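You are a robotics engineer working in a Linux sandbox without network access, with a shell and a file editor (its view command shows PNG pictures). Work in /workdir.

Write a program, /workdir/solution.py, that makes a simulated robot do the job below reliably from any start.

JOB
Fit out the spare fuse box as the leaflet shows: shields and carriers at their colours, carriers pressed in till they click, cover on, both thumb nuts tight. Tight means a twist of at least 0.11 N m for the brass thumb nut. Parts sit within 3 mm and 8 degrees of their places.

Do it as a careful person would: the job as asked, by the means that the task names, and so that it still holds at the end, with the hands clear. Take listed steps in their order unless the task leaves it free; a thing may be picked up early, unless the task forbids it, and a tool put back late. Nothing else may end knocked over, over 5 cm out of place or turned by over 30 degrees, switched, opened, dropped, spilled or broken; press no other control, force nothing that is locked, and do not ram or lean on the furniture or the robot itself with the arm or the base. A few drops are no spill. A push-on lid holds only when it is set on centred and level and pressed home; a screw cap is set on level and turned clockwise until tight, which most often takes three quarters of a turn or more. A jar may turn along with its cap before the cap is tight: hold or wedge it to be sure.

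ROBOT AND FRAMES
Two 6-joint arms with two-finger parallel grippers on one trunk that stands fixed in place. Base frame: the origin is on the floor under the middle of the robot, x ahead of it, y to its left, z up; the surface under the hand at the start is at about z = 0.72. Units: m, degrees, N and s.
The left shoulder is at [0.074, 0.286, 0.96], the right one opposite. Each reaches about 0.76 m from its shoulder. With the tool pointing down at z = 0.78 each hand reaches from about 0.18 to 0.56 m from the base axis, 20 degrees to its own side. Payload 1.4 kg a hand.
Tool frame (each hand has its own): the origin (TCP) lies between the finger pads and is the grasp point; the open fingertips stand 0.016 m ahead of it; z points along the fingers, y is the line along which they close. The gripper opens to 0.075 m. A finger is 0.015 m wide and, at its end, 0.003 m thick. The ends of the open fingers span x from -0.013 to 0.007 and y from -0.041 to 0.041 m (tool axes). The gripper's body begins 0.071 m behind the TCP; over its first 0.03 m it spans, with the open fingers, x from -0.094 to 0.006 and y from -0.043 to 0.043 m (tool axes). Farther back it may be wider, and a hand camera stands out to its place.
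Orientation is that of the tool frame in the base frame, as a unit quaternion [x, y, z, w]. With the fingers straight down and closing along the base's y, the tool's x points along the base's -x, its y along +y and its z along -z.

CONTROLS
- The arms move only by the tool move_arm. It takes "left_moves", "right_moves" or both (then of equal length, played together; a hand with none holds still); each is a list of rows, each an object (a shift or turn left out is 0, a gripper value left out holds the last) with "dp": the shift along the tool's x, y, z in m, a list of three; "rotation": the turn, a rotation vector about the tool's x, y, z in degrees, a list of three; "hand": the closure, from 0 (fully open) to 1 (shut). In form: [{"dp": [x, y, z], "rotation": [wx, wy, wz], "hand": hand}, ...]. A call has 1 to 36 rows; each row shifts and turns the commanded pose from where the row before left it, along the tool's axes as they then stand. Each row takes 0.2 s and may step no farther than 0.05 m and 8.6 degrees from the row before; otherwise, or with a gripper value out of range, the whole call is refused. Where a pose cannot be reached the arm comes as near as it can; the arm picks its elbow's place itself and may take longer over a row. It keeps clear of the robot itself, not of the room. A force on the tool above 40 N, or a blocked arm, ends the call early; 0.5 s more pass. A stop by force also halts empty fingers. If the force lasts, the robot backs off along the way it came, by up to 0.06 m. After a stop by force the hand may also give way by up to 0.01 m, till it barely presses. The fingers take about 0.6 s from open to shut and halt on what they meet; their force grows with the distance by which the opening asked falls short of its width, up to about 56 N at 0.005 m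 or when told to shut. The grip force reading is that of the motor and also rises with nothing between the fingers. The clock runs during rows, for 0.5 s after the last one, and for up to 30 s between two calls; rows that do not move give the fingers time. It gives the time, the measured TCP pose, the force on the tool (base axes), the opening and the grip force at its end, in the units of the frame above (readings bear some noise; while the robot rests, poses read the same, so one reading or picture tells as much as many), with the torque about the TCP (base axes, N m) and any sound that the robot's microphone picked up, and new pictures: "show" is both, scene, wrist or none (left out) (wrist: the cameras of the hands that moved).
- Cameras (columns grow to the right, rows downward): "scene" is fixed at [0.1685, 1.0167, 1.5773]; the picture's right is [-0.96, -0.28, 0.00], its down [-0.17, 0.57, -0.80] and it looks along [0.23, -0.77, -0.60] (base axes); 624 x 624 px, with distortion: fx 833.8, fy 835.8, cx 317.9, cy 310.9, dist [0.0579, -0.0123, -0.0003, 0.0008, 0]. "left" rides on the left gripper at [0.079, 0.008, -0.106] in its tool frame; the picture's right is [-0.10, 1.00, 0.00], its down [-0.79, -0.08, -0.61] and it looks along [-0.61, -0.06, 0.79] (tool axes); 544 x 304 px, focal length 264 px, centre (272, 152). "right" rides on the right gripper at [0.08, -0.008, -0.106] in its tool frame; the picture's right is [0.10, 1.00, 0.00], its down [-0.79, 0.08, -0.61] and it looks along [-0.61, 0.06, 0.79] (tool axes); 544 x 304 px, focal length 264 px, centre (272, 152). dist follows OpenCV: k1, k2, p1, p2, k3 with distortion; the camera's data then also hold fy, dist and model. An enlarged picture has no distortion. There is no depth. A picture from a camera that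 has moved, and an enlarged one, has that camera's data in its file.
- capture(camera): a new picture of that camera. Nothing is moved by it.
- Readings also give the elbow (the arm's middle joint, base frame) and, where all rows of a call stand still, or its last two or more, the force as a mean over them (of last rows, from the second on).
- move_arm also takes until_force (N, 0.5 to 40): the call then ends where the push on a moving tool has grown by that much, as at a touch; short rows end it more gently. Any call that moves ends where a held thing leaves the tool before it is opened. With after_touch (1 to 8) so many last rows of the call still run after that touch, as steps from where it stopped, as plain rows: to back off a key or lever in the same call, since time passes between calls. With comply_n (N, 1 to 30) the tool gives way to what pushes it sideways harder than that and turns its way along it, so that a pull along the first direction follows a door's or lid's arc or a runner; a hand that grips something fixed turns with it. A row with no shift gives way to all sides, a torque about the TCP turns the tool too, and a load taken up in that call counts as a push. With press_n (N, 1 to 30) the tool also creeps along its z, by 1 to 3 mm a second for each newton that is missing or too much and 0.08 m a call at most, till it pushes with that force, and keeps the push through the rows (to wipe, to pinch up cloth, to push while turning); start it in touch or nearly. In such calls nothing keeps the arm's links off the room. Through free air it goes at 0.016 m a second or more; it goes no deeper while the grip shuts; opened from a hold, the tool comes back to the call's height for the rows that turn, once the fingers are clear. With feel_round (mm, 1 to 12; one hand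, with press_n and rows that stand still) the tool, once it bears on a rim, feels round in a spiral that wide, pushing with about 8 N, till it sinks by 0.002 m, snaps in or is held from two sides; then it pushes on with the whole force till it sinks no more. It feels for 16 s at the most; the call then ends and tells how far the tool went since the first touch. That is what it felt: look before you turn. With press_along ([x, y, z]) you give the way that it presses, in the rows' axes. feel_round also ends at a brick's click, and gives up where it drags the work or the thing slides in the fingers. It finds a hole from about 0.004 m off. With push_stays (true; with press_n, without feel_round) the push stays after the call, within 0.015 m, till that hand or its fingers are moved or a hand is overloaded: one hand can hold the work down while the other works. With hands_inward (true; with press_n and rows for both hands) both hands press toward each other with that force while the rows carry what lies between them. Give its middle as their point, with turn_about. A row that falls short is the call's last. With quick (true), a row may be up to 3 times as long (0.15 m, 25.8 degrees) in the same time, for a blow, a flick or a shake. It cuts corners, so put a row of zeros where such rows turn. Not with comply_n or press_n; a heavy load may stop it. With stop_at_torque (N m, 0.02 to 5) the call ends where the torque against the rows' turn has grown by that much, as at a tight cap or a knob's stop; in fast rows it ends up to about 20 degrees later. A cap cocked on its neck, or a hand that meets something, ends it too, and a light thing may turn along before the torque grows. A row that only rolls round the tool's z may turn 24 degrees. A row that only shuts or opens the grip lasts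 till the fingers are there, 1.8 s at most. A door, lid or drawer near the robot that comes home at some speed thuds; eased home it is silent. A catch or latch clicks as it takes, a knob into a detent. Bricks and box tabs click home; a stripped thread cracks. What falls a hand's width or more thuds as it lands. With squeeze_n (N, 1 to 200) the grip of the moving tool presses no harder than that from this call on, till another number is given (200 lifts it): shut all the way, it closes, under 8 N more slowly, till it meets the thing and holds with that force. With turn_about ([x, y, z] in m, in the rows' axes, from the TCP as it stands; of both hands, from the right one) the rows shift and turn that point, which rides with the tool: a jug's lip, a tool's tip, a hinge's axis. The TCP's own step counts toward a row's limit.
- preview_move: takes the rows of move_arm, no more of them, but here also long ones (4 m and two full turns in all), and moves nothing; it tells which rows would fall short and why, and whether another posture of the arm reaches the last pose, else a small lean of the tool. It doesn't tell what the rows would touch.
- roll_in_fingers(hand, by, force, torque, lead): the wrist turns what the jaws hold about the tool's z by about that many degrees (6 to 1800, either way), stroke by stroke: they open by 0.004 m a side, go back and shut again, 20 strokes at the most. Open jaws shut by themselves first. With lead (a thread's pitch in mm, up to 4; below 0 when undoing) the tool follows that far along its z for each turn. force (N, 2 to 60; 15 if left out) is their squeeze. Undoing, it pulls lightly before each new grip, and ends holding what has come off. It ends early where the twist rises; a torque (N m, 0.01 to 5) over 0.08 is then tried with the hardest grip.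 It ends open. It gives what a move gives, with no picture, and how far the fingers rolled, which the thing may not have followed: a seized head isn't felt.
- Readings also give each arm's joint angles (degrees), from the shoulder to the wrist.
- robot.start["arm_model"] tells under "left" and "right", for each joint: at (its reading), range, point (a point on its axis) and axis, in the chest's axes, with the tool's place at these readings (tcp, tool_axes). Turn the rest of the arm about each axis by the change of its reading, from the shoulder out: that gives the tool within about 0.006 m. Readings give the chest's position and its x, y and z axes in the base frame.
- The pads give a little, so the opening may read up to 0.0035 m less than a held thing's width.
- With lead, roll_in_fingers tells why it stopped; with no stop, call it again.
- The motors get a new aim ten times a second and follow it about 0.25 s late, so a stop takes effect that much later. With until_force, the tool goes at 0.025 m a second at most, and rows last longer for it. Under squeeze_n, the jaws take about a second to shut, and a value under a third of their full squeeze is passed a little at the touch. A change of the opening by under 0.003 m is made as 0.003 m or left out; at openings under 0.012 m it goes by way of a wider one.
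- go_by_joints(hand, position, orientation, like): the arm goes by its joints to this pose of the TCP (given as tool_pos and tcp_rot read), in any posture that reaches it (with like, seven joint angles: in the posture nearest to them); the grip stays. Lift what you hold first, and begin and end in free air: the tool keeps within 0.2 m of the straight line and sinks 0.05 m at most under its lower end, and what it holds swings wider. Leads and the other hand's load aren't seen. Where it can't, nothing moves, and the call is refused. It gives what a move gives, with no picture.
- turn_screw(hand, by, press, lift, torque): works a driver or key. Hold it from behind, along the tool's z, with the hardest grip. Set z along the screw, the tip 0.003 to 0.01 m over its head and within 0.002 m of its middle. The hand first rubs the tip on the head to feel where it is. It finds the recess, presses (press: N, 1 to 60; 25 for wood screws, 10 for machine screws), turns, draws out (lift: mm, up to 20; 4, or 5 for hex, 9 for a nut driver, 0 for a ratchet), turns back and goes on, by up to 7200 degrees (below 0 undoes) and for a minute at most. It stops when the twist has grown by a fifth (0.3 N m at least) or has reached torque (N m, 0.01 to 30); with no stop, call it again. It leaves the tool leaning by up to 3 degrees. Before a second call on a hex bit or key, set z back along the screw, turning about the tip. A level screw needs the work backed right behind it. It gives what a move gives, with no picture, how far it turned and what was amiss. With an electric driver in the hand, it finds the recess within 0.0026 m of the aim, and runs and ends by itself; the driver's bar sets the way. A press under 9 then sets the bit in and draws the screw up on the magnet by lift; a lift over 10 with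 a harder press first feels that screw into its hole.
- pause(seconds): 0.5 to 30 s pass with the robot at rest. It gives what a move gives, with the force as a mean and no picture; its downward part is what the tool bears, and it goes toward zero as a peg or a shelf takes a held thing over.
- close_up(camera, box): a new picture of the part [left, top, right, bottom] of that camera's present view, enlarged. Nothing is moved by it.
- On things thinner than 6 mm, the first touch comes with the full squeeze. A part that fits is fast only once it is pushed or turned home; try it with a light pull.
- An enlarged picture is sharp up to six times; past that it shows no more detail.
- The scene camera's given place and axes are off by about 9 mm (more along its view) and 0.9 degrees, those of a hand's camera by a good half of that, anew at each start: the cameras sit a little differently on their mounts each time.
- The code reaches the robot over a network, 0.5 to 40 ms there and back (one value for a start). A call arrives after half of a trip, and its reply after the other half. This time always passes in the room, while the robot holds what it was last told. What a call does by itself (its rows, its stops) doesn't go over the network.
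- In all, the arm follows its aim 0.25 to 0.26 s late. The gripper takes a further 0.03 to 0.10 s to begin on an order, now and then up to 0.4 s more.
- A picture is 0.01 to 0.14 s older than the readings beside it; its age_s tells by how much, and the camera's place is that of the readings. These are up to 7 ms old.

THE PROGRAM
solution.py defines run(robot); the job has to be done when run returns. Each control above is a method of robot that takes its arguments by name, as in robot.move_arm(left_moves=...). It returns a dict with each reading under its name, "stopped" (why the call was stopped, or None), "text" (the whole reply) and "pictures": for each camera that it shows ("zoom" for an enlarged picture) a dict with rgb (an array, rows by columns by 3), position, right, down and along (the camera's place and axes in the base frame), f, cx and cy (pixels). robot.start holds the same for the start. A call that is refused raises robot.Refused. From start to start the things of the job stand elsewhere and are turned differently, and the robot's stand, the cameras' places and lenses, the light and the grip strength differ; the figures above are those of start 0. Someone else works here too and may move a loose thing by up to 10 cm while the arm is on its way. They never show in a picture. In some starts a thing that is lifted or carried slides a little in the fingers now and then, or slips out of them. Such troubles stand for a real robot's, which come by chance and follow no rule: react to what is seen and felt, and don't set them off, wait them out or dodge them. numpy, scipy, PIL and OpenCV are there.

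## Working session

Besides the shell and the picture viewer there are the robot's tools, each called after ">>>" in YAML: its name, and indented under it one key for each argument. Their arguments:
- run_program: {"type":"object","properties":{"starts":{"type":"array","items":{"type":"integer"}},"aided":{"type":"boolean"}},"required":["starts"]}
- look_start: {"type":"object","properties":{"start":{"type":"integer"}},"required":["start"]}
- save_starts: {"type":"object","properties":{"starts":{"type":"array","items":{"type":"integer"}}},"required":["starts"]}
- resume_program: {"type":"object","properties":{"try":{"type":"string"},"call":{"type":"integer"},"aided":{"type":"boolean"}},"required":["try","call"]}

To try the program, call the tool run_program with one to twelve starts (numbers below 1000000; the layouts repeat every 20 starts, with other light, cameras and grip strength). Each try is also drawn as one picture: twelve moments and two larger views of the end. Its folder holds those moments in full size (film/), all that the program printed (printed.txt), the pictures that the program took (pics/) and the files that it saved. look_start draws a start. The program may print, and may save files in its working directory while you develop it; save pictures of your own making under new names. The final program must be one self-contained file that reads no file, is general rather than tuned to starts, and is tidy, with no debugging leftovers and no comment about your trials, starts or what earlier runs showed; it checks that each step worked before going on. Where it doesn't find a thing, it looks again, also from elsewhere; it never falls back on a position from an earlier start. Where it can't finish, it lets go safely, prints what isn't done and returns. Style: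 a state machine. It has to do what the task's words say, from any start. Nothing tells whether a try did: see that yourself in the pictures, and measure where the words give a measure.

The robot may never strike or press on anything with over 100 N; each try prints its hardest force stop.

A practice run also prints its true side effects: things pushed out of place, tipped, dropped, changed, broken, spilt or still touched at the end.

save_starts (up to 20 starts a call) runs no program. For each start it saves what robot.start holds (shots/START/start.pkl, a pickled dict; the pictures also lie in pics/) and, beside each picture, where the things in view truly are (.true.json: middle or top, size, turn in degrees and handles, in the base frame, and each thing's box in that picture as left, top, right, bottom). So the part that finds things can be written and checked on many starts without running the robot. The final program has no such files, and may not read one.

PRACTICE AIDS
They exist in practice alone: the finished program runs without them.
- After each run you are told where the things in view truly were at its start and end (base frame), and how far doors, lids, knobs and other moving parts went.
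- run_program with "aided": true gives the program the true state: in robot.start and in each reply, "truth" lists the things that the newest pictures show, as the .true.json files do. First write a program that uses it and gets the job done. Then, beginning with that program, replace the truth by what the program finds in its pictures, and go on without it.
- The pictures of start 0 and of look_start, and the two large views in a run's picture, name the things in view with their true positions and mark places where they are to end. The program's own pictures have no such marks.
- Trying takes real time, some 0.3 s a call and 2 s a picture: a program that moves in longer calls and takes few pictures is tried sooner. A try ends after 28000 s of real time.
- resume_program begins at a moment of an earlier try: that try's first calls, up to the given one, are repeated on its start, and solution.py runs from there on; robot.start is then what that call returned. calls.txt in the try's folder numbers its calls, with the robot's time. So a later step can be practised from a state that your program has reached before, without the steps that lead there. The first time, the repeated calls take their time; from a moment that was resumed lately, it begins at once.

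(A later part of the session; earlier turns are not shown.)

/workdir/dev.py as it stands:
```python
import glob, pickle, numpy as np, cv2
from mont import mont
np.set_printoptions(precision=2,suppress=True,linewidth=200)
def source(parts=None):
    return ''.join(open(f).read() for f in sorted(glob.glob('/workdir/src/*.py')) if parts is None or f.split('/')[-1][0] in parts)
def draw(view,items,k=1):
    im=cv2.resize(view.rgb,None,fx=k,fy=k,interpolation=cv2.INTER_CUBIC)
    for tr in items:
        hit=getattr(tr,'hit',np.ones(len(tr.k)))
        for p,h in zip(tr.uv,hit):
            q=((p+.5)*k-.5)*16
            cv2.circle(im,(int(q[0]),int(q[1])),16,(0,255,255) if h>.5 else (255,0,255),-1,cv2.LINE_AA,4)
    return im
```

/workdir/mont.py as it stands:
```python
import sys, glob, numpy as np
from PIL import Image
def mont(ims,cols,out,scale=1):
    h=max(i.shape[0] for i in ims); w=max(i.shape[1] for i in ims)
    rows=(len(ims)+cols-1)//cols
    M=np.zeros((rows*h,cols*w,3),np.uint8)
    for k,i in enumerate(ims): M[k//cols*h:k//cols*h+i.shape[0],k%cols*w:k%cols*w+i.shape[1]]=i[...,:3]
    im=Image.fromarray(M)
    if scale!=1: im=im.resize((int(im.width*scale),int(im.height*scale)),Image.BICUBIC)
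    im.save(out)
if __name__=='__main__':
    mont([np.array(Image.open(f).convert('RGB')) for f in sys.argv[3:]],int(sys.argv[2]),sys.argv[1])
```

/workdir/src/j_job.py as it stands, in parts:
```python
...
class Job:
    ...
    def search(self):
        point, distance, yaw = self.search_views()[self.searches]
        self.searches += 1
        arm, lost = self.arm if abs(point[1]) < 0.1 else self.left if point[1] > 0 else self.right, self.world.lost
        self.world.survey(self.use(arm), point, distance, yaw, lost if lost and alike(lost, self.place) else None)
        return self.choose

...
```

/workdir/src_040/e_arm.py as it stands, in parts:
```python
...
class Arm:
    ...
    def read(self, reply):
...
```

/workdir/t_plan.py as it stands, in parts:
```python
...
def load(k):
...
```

View /workdir/v/a.png

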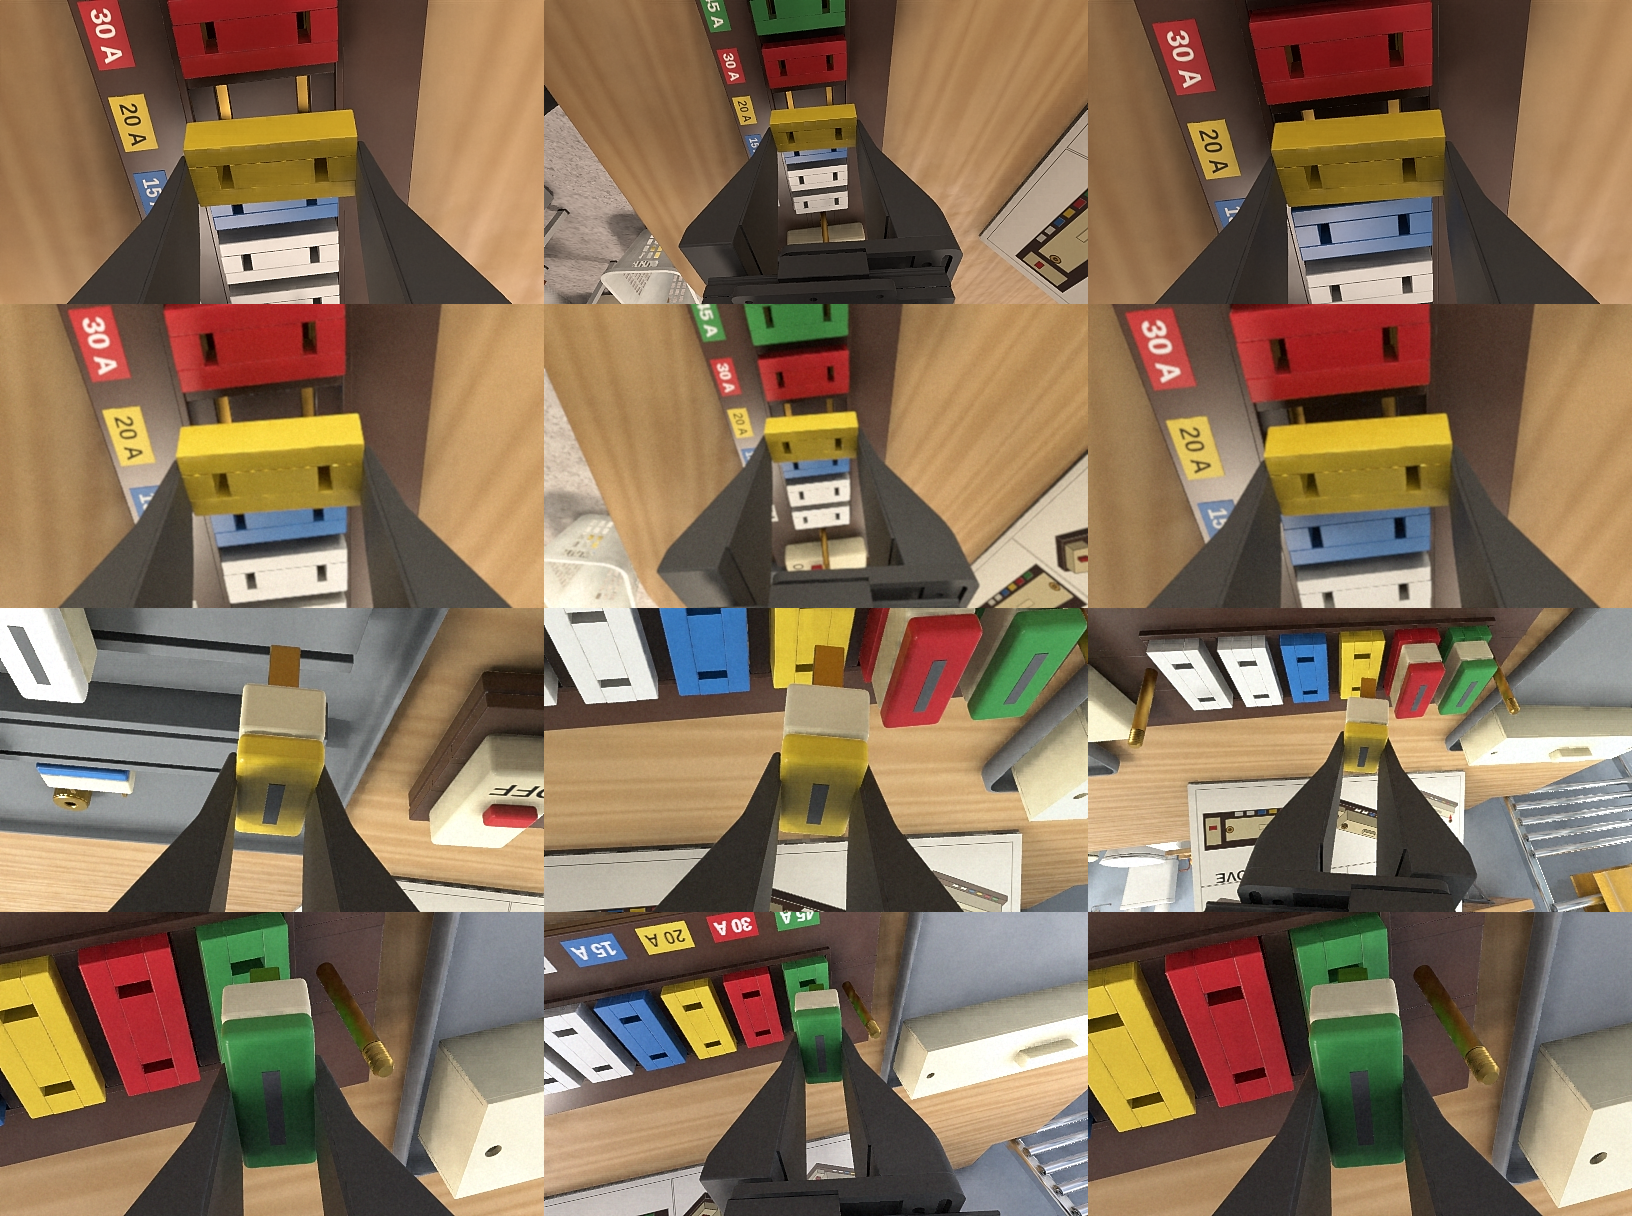

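```bash
cd /workdir && cat > t_after.py <<'E'
# show the first looks after the last drop
from dev import *
import sys,re
ims=[]
for s in sys.argv[2:]:
    d=f'runs/041_start{s}'
    L=pickle.load(open(d+'/log.pkl','rb'))
    k=max(i for i,l in enumerate(L) if l['zoom'] and l['gap']<0.05)
    print(s,k,len(L))
    for l in L[k+1:k+1+int(sys.argv[1])]: ims.append(cv2.resize(l['pic']['rgb'],(544,304)))
mont(ims,int(sys.argv[1]),'v/a.png')
E
python3 t_after.py 3 142 145 146 152 157 158
```

```text
142 158 179
145 113 165
146 225 245
152 192 201
157 179 181
158 128 178
```

View /workdir/v/a.png

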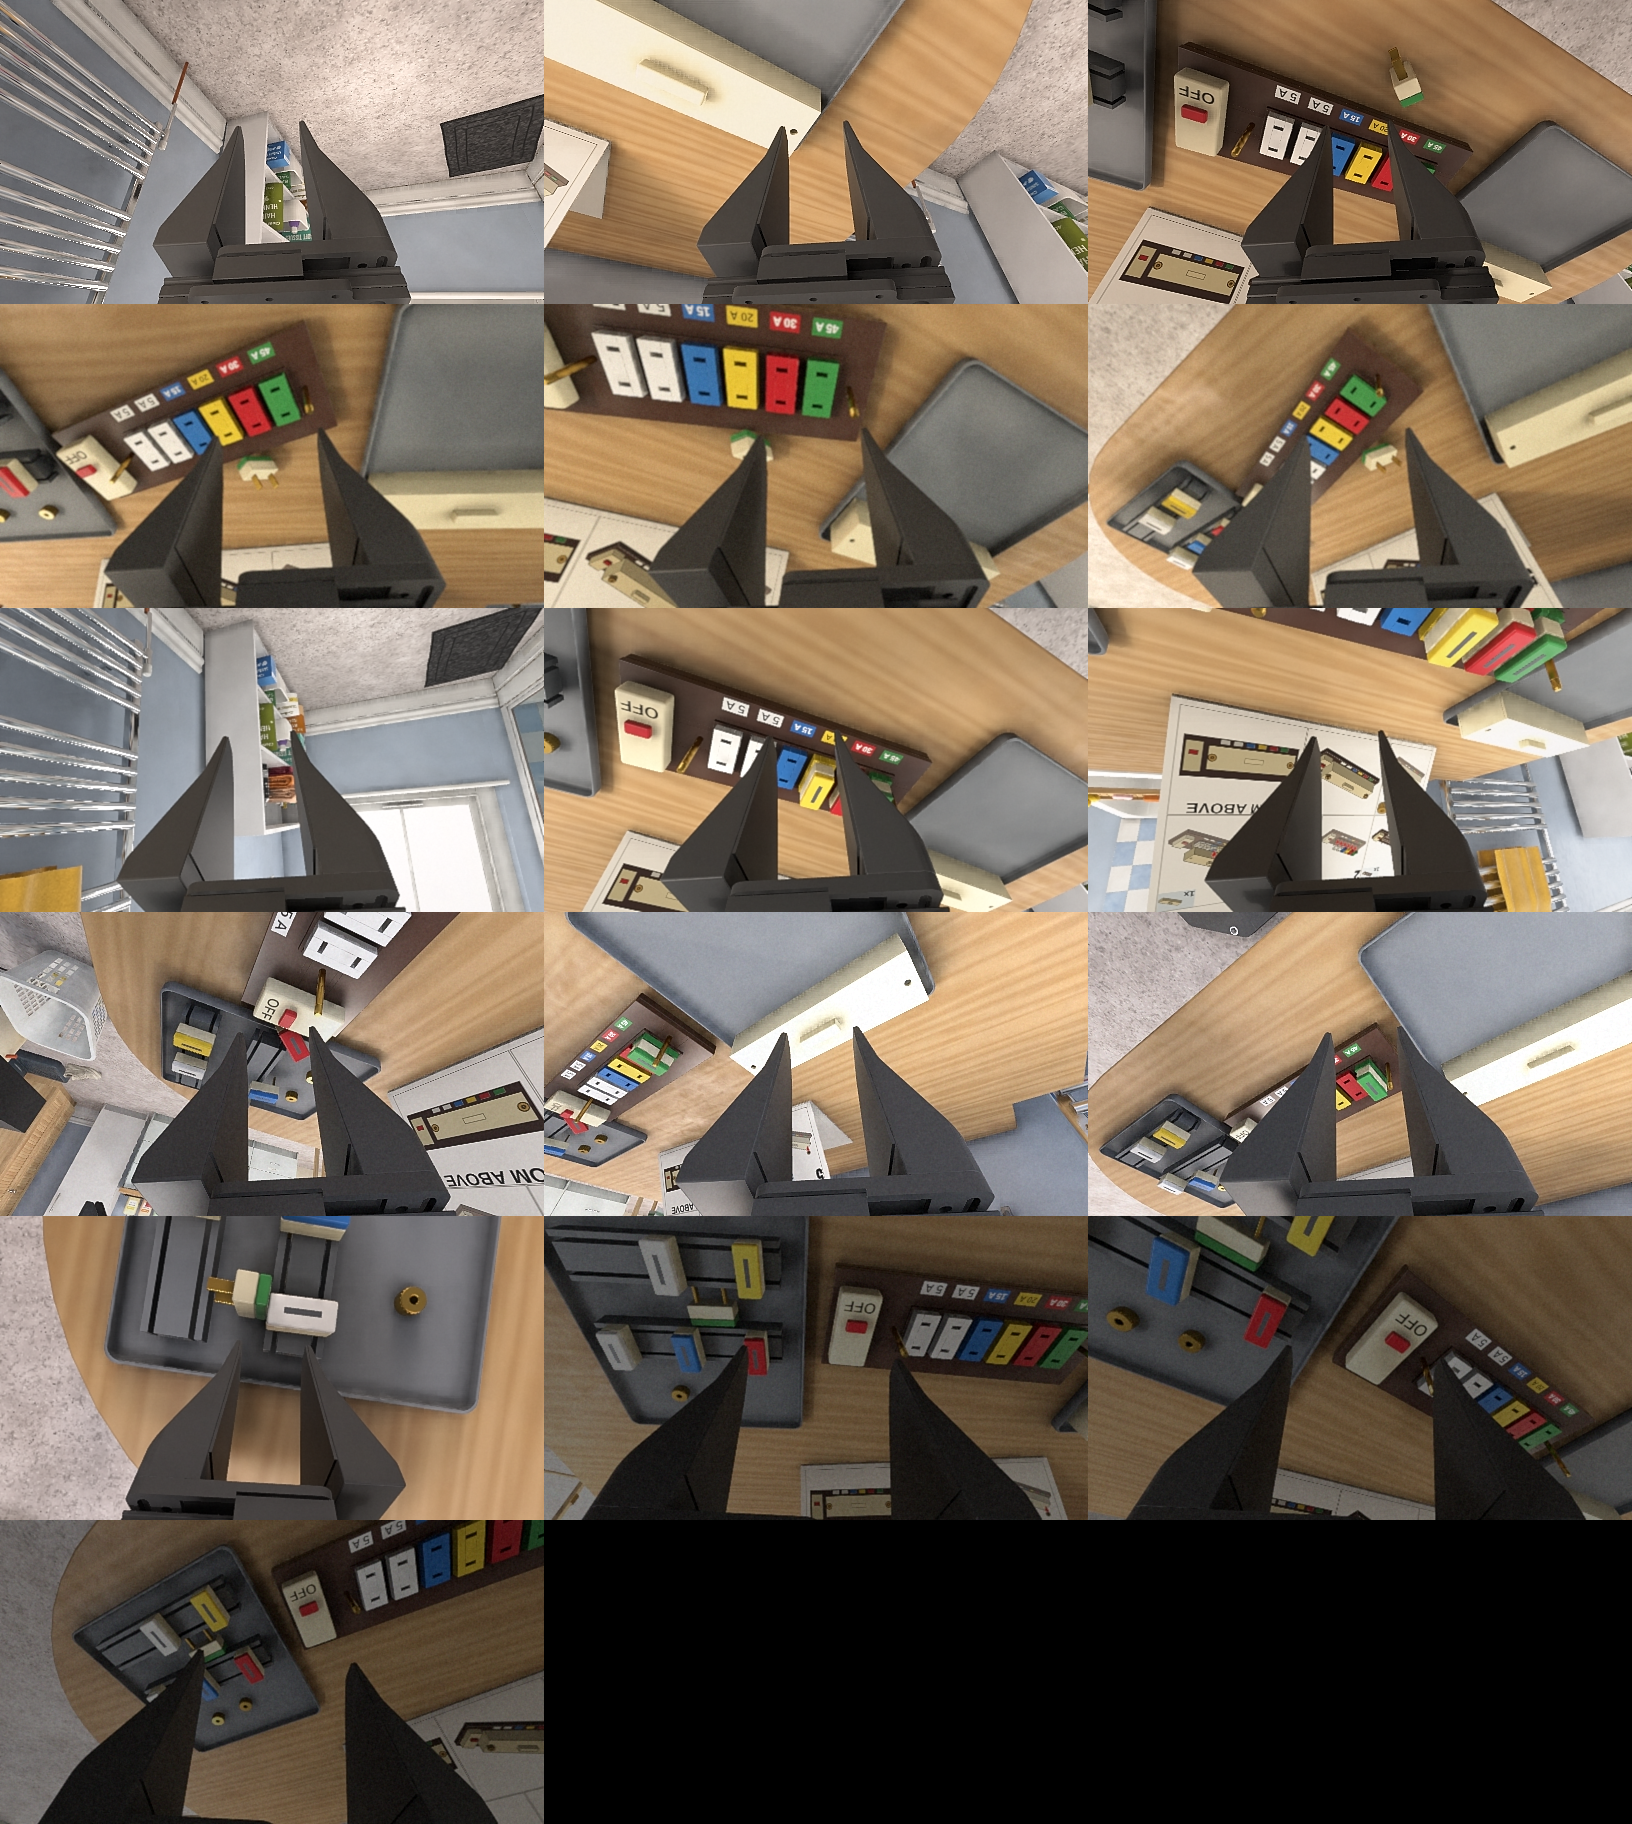

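```bash
cd /workdir && for d in runs/03[6-9]* runs/04*; do grep -H -A1 -e 'held thing left' $d/printed.txt | cut -c1-130 | sed 's/runs.//; s/printed.txt//'; done 2>/dev/null | head -60; ls runs | grep -c -e '^03[6-9]' -e '^04'
cat > t_after2.py <<'E'
from dev import *
import sys,re
ims=[]
for s in sys.argv[2:]:
    d=f'runs/041_start{s}'
    L=pickle.load(open(d+'/log.pkl','rb'))
    k=max(i for i,l in enumerate(L) if l['gap']<0.018)
    print(s,k,len(L))
    for l in L[k+1:k+1+int(sys.argv[1])]: ims.append(cv2.resize(l['pic']['rgb'],(544,304)))
mont(ims,int(sys.argv[1]),'v/a.png')
E
python3 t_after2.py 3 143 153 155
```

```text
039_start101/:pick: stopped in row 9 (left hand): the held thing left the tool; the commanded pose is now the meas
039_start101/-the blue carrier has slipped out of the fingers
039_start111/:recover: stopped in row 8 (left hand): the held thing left the tool; the commanded pose is now the m
039_start111/-the brass nut has slipped out of the fingers
039_start112/:fit: stopped in row 14 (left hand): the held thing left the tool; the commanded pose is now the meas
039_start112/-the brass nut has slipped out of the fingers
--
039_start112/:recover: stopped in row 6 (left hand): the held thing left the tool; the commanded pose is now the m
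039_start112/-the brass nut has slipped out of the fingers
040_start120/:pick: stopped in row 6 (right hand): the held thing left the tool; the commanded pose is now the mea
040_start120/-the brass nut has slipped out of the fingers
040_start121/:fit: stopped in row 16 (left hand): the held thing left the tool; the commanded pose is now the meas
040_start121/-the green shield has slipped out of the fingers
040_start121/:fit: stopped in row 7 (left hand): the held thing left the tool; the commanded pose is now the measu
040_start121/-the cream cover has slipped out of the fingers
041_start153/:fit: stopped in row 21 (left hand): the held thing left the tool; the commanded pose is now the meas
041_start153/-the white shield has slipped out of the fingers
041_start157/:fit: stopped in row 6 (left hand): the held thing left the tool; the commanded pose is now the measu
041_start157/-the green shield has slipped out of the fingers
41Traceback (most recent call last):
  File "/workdir/t_after2.py", line 7, in <module>
    k=max(i for i,l in enumerate(L) if l['gap']<0.018)
ValueError: max() iterable argument is empty
```

View /workdir/v/a.png

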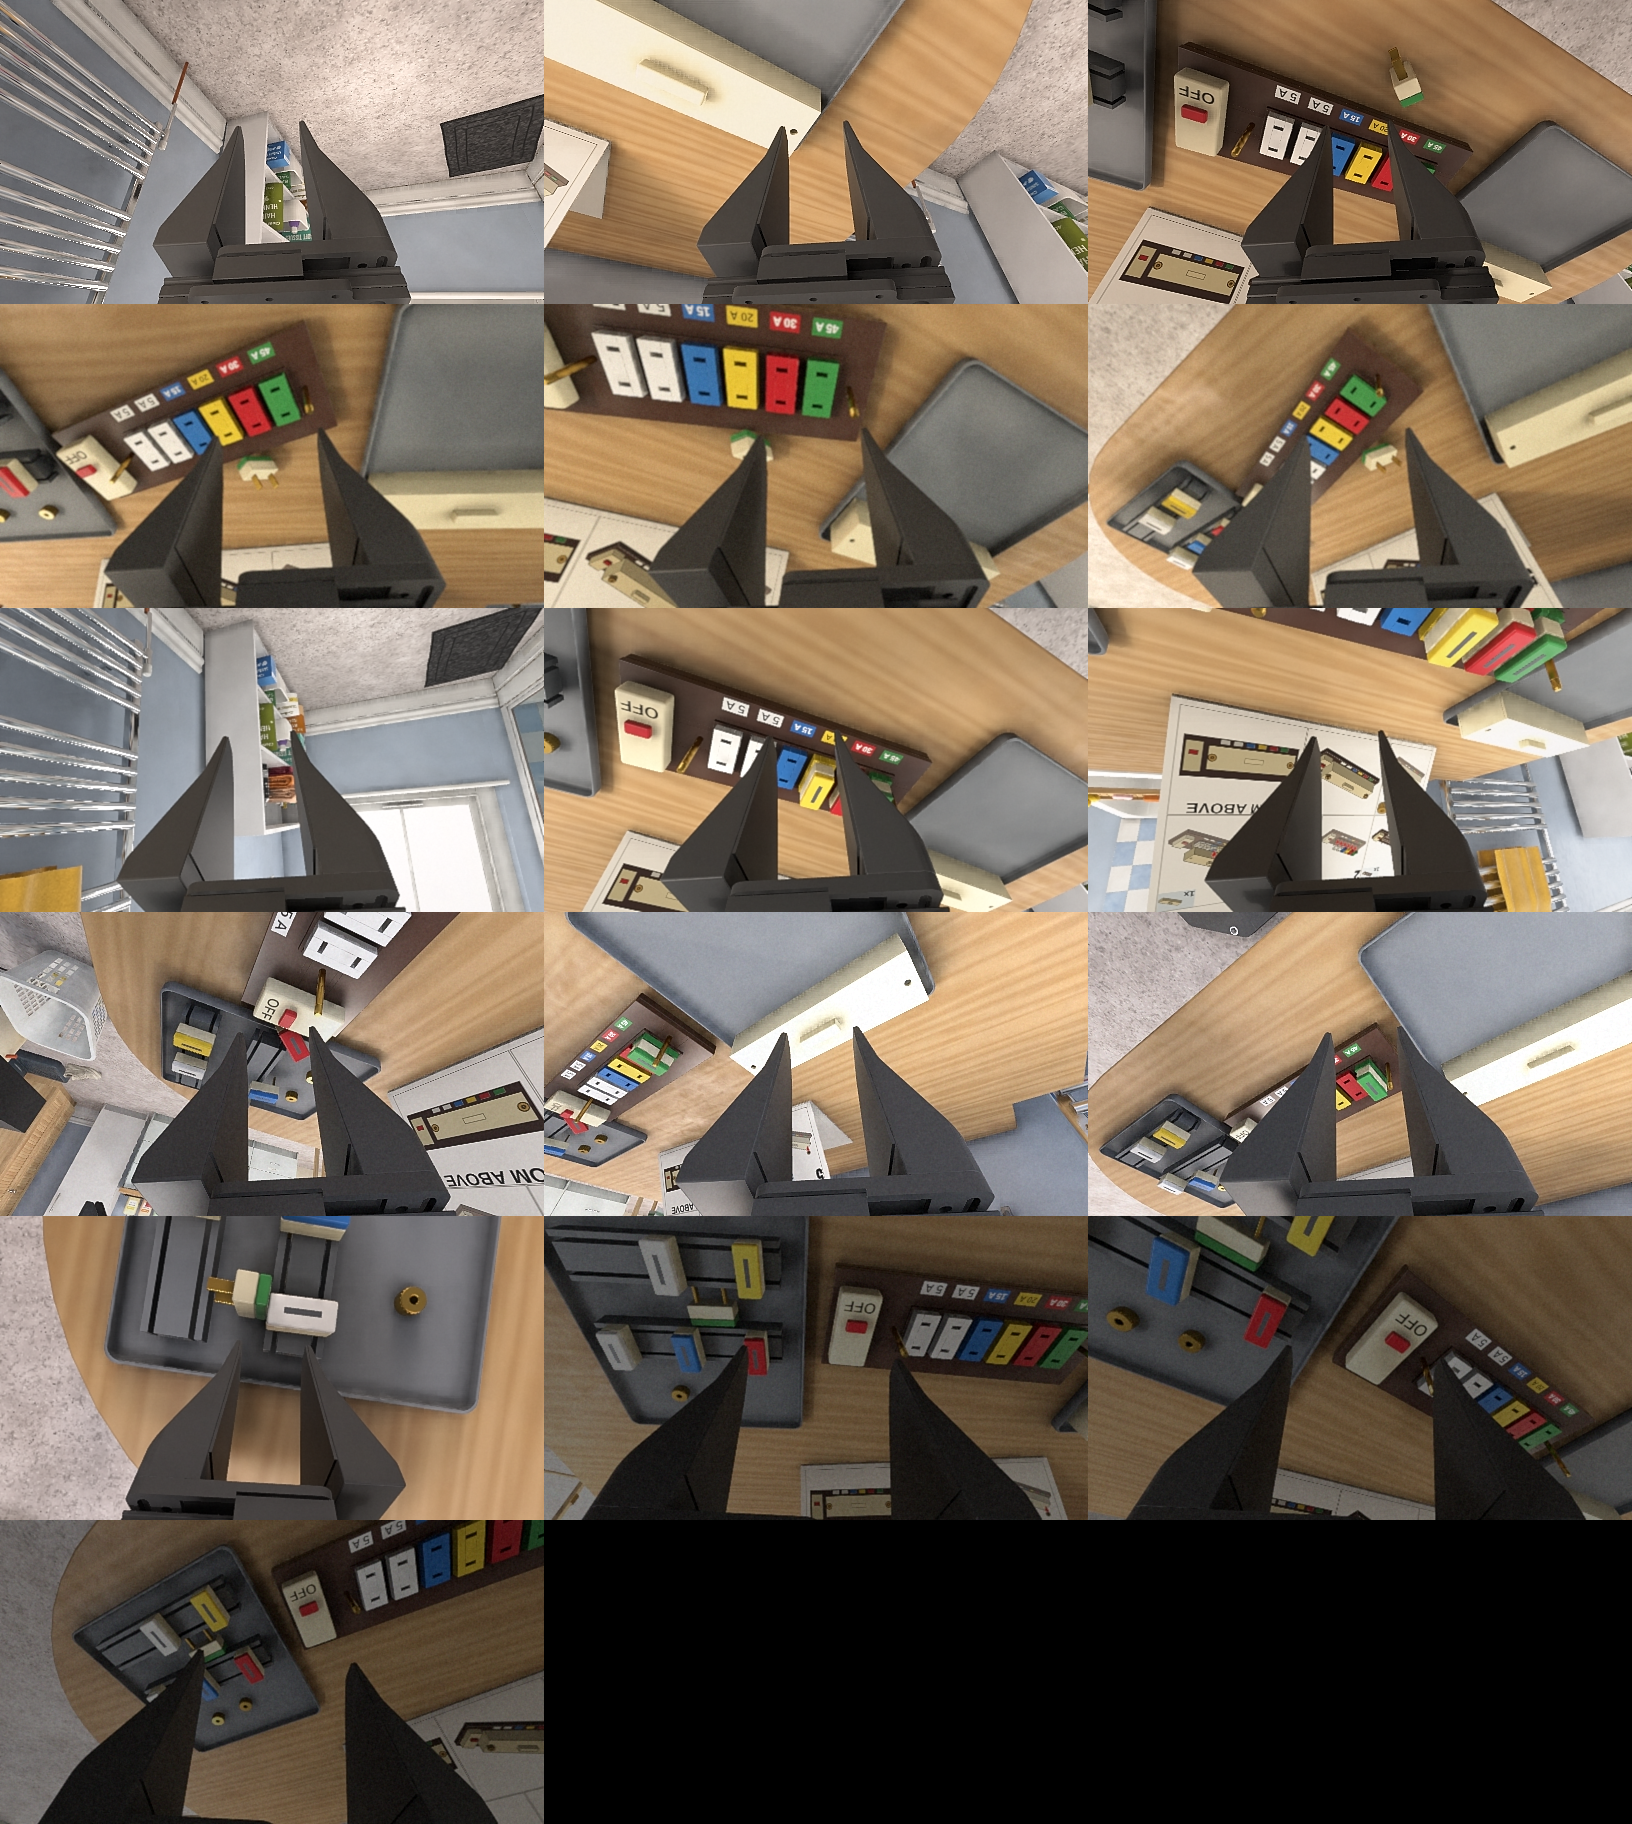

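```bash
cd /workdir && cat > t_after2.py <<'E'
from dev import *
import sys,re
ims=[]
for s in sys.argv[2:]:
    d=f'runs/041_start{s}'
    L=pickle.load(open(d+'/log.pkl','rb'))
    k=max(i for i,l in enumerate(L) if l['gap']<0.05)
    print(s,k,len(L),[round(l['gap']*1000) for l in L[k-3:k+3]])
    print(os.popen(f"grep -A8 'DROP cream' {d}/log.txt | tail -9; grep -B1 -A1 '== cream' {d}/log.txt|tail -3; grep -v 'not done' {d}/printed.txt | tail -4").read())
E
sed -i '1a import os' t_after2.py; python3 t_after2.py 3 143 153 155
```

```text
143 285 286 [49, 49, 49, 49]
!! DROP cream cover [0.47 0.15 0.87]
!! test drop
# recover 756.9
# choose 763.9
@ call 512
# search 763.9
# choose 765.8
@ call 514
# search 765.8
@ call 492
== cream cover -> cream cover left 0.9 180 10 0
# pick 727.8
the white carrier has slipped out of the fingers
fit: test drop
the cream cover has slipped out of the fingers
no part is seen for the cream cover

153 377 380 [25, 25, 25, 25, 75, 75]
!! DROP cream cover [0.49 0.18 0.87]
!! test drop
# recover 1018.4
# choose 1024.3
@ call 702
# search 1024.3
# choose 1027.1
@ call 704
# search 1027.1
@ call 685
== cream cover -> cream cover left 1.4 0 20 0
# pick 997.4
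fit: the white carrier is not seen in the fingers
fit: test drop
the cream cover has slipped out of the fingers
no part is seen for the cream cover

155 379 382 [49, 49, 49, 49, 74, 74]
!! DROP cream cover [0.49 0.29 0.87]
!! test drop
# recover 1257.7
# choose 1264.7
@ call 750
# search 1264.7
# choose 1267.5
@ call 752
# search 1267.5
@ call 732
== cream cover -> cream cover left 1.3 0 20 0
# pick 1230.9
the cream cover has slipped out of the fingers
choose: no arm can bring a part for the cream cover
choose: no arm can bring a part for the cream cover
no part is seen for the cream cover
```

```bash
cd /workdir && python3 - <<'E'
import pickle
for s in (143,153,155):
    L=pickle.load(open(f'runs/041_start{s}/log.pkl','rb'))
    print(s,' '.join(f"{i}{l['side'][0]}{round(l['gap']*1000)}{'z'*l['zoom']}" for i,l in list(enumerate(L))[-60:-38]))
E
```

```text
143 226r43 227r49z 228r49 229l54 230l60 231l60 232l60 233l60 234l49 235l74 236l74 237l74 238l74 239l74 240l74 241l74 242l74 243l74 244l74 245l74 246r49 247r49
153 320l43z 321l43 322l49z 323l49 324l49 325l60 326l60 327l60 328l49 329l75 330l75 331l75 332l75 333l75 334l75 335l75 336l75 337l75 338l75 339l75 340r25 341r25
155 322r43z 323r43 324r49z 325r49 326l25 327l60 328l60 329l60 330l49 331l74 332l74 333l74 334l74 335l74 336l74 337l74 338l74 339l74 340l74 341l74 342r49 343r49
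```

```bash
cd /workdir && python3 - <<'E'
from dev import *
ims=[]
for s,k in ((143,235),(153,329),(155,331)):
    L=pickle.load(open(f'runs/041_start{s}/log.pkl','rb'))
    ims+=[l['pic']['rgb'] for l in L[k:k+3]]
mont(ims,3,'v/a.png')
E
```

```text
(no output)
```

View /workdir/v/a.png

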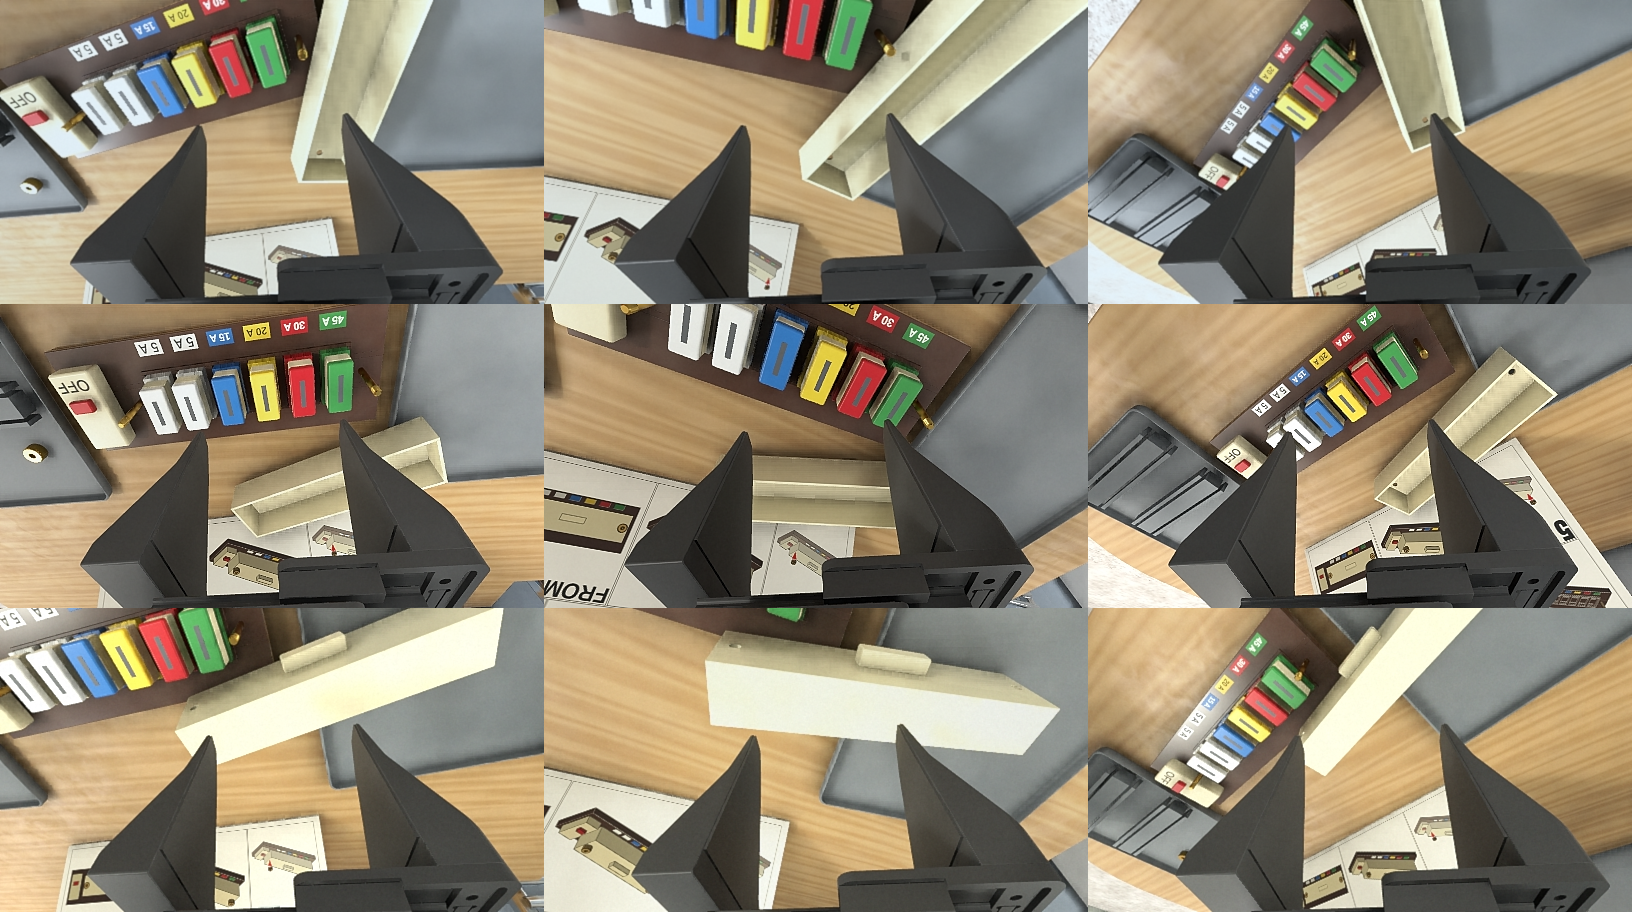

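```bash
cd /workdir && cp -r src src_041 && grep -n -B2 -A3 'steps farther' runs/041_start149/log.txt | head -40 | cut -c1-200; python3 - <<'E'
import pickle,re
for s in (140,142,143,145,146,149,150,152,153,155,157,158):
    L=pickle.load(open(f'runs/041_start{s}/log.pkl','rb'))
    txt=open(f'runs/041_start{s}/log.txt').read()
    drops=[(m.group(1),re.search(r'@ call (\d+)',txt[m.end():]).group(1)) for m in re.finditer(r'!! DROP (\w+ \w+)',txt)]
    ks=[i for i in range(20,len(L)) if L[i]['gap']>0.072 and L[i-1]['gap']<0.072 and L[i-1]['side']==L[i]['side']]
    print(s,drops,ks,len(L))
E
```

```text
693-@ call 719
694-# search 1174.4
695:!! row 4 steps farther than a row can; nothing moved
696-# recover 1174.4
697:!! row 1 steps farther than a row can; nothing moved
698-# recover 1177.2
699-# choose 1181.3
700-@ call 724
140 [('white shield', '60'), ('white shield', '77'), ('blue shield', '167'), ('red shield', '245')] [24, 29, 75, 113] 329
142 [('green carrier', '242')] [123] 179
143 [('white carrier', '375'), ('white carrier', '430'), ('cream cover', '512')] [201, 235] 286
145 [('green carrier', '230')] [] 165
146 [('blue carrier', '396')] [188] 245
149 [('white carrier', '523'), ('white carrier', '542')] [256, 262] 350
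150 [('white shield', '58'), ('white shield', '105'), ('blue shield', '201'), ('red shield', '270'), ('yellow shield', '321')] [23, 43, 82, 115, 137] 380
152 [('red carrier', '298')] [148] 201
153 [('green carrier', '281'), ('cream cover', '702')] [22, 140, 329] 380
155 [('white shield', '58'), ('white shield', '75'), ('blue shield', '162'), ('green shield', '210'), ('red shield', '256'), ('yellow shield', '306'), ('cream cover', '750')] [23, 28, 73, 95, 116, 139, 331] 382
157 [('green carrier', '247')] [69, 122] 181
158 [('green carrier', '252')] [129] 178
```

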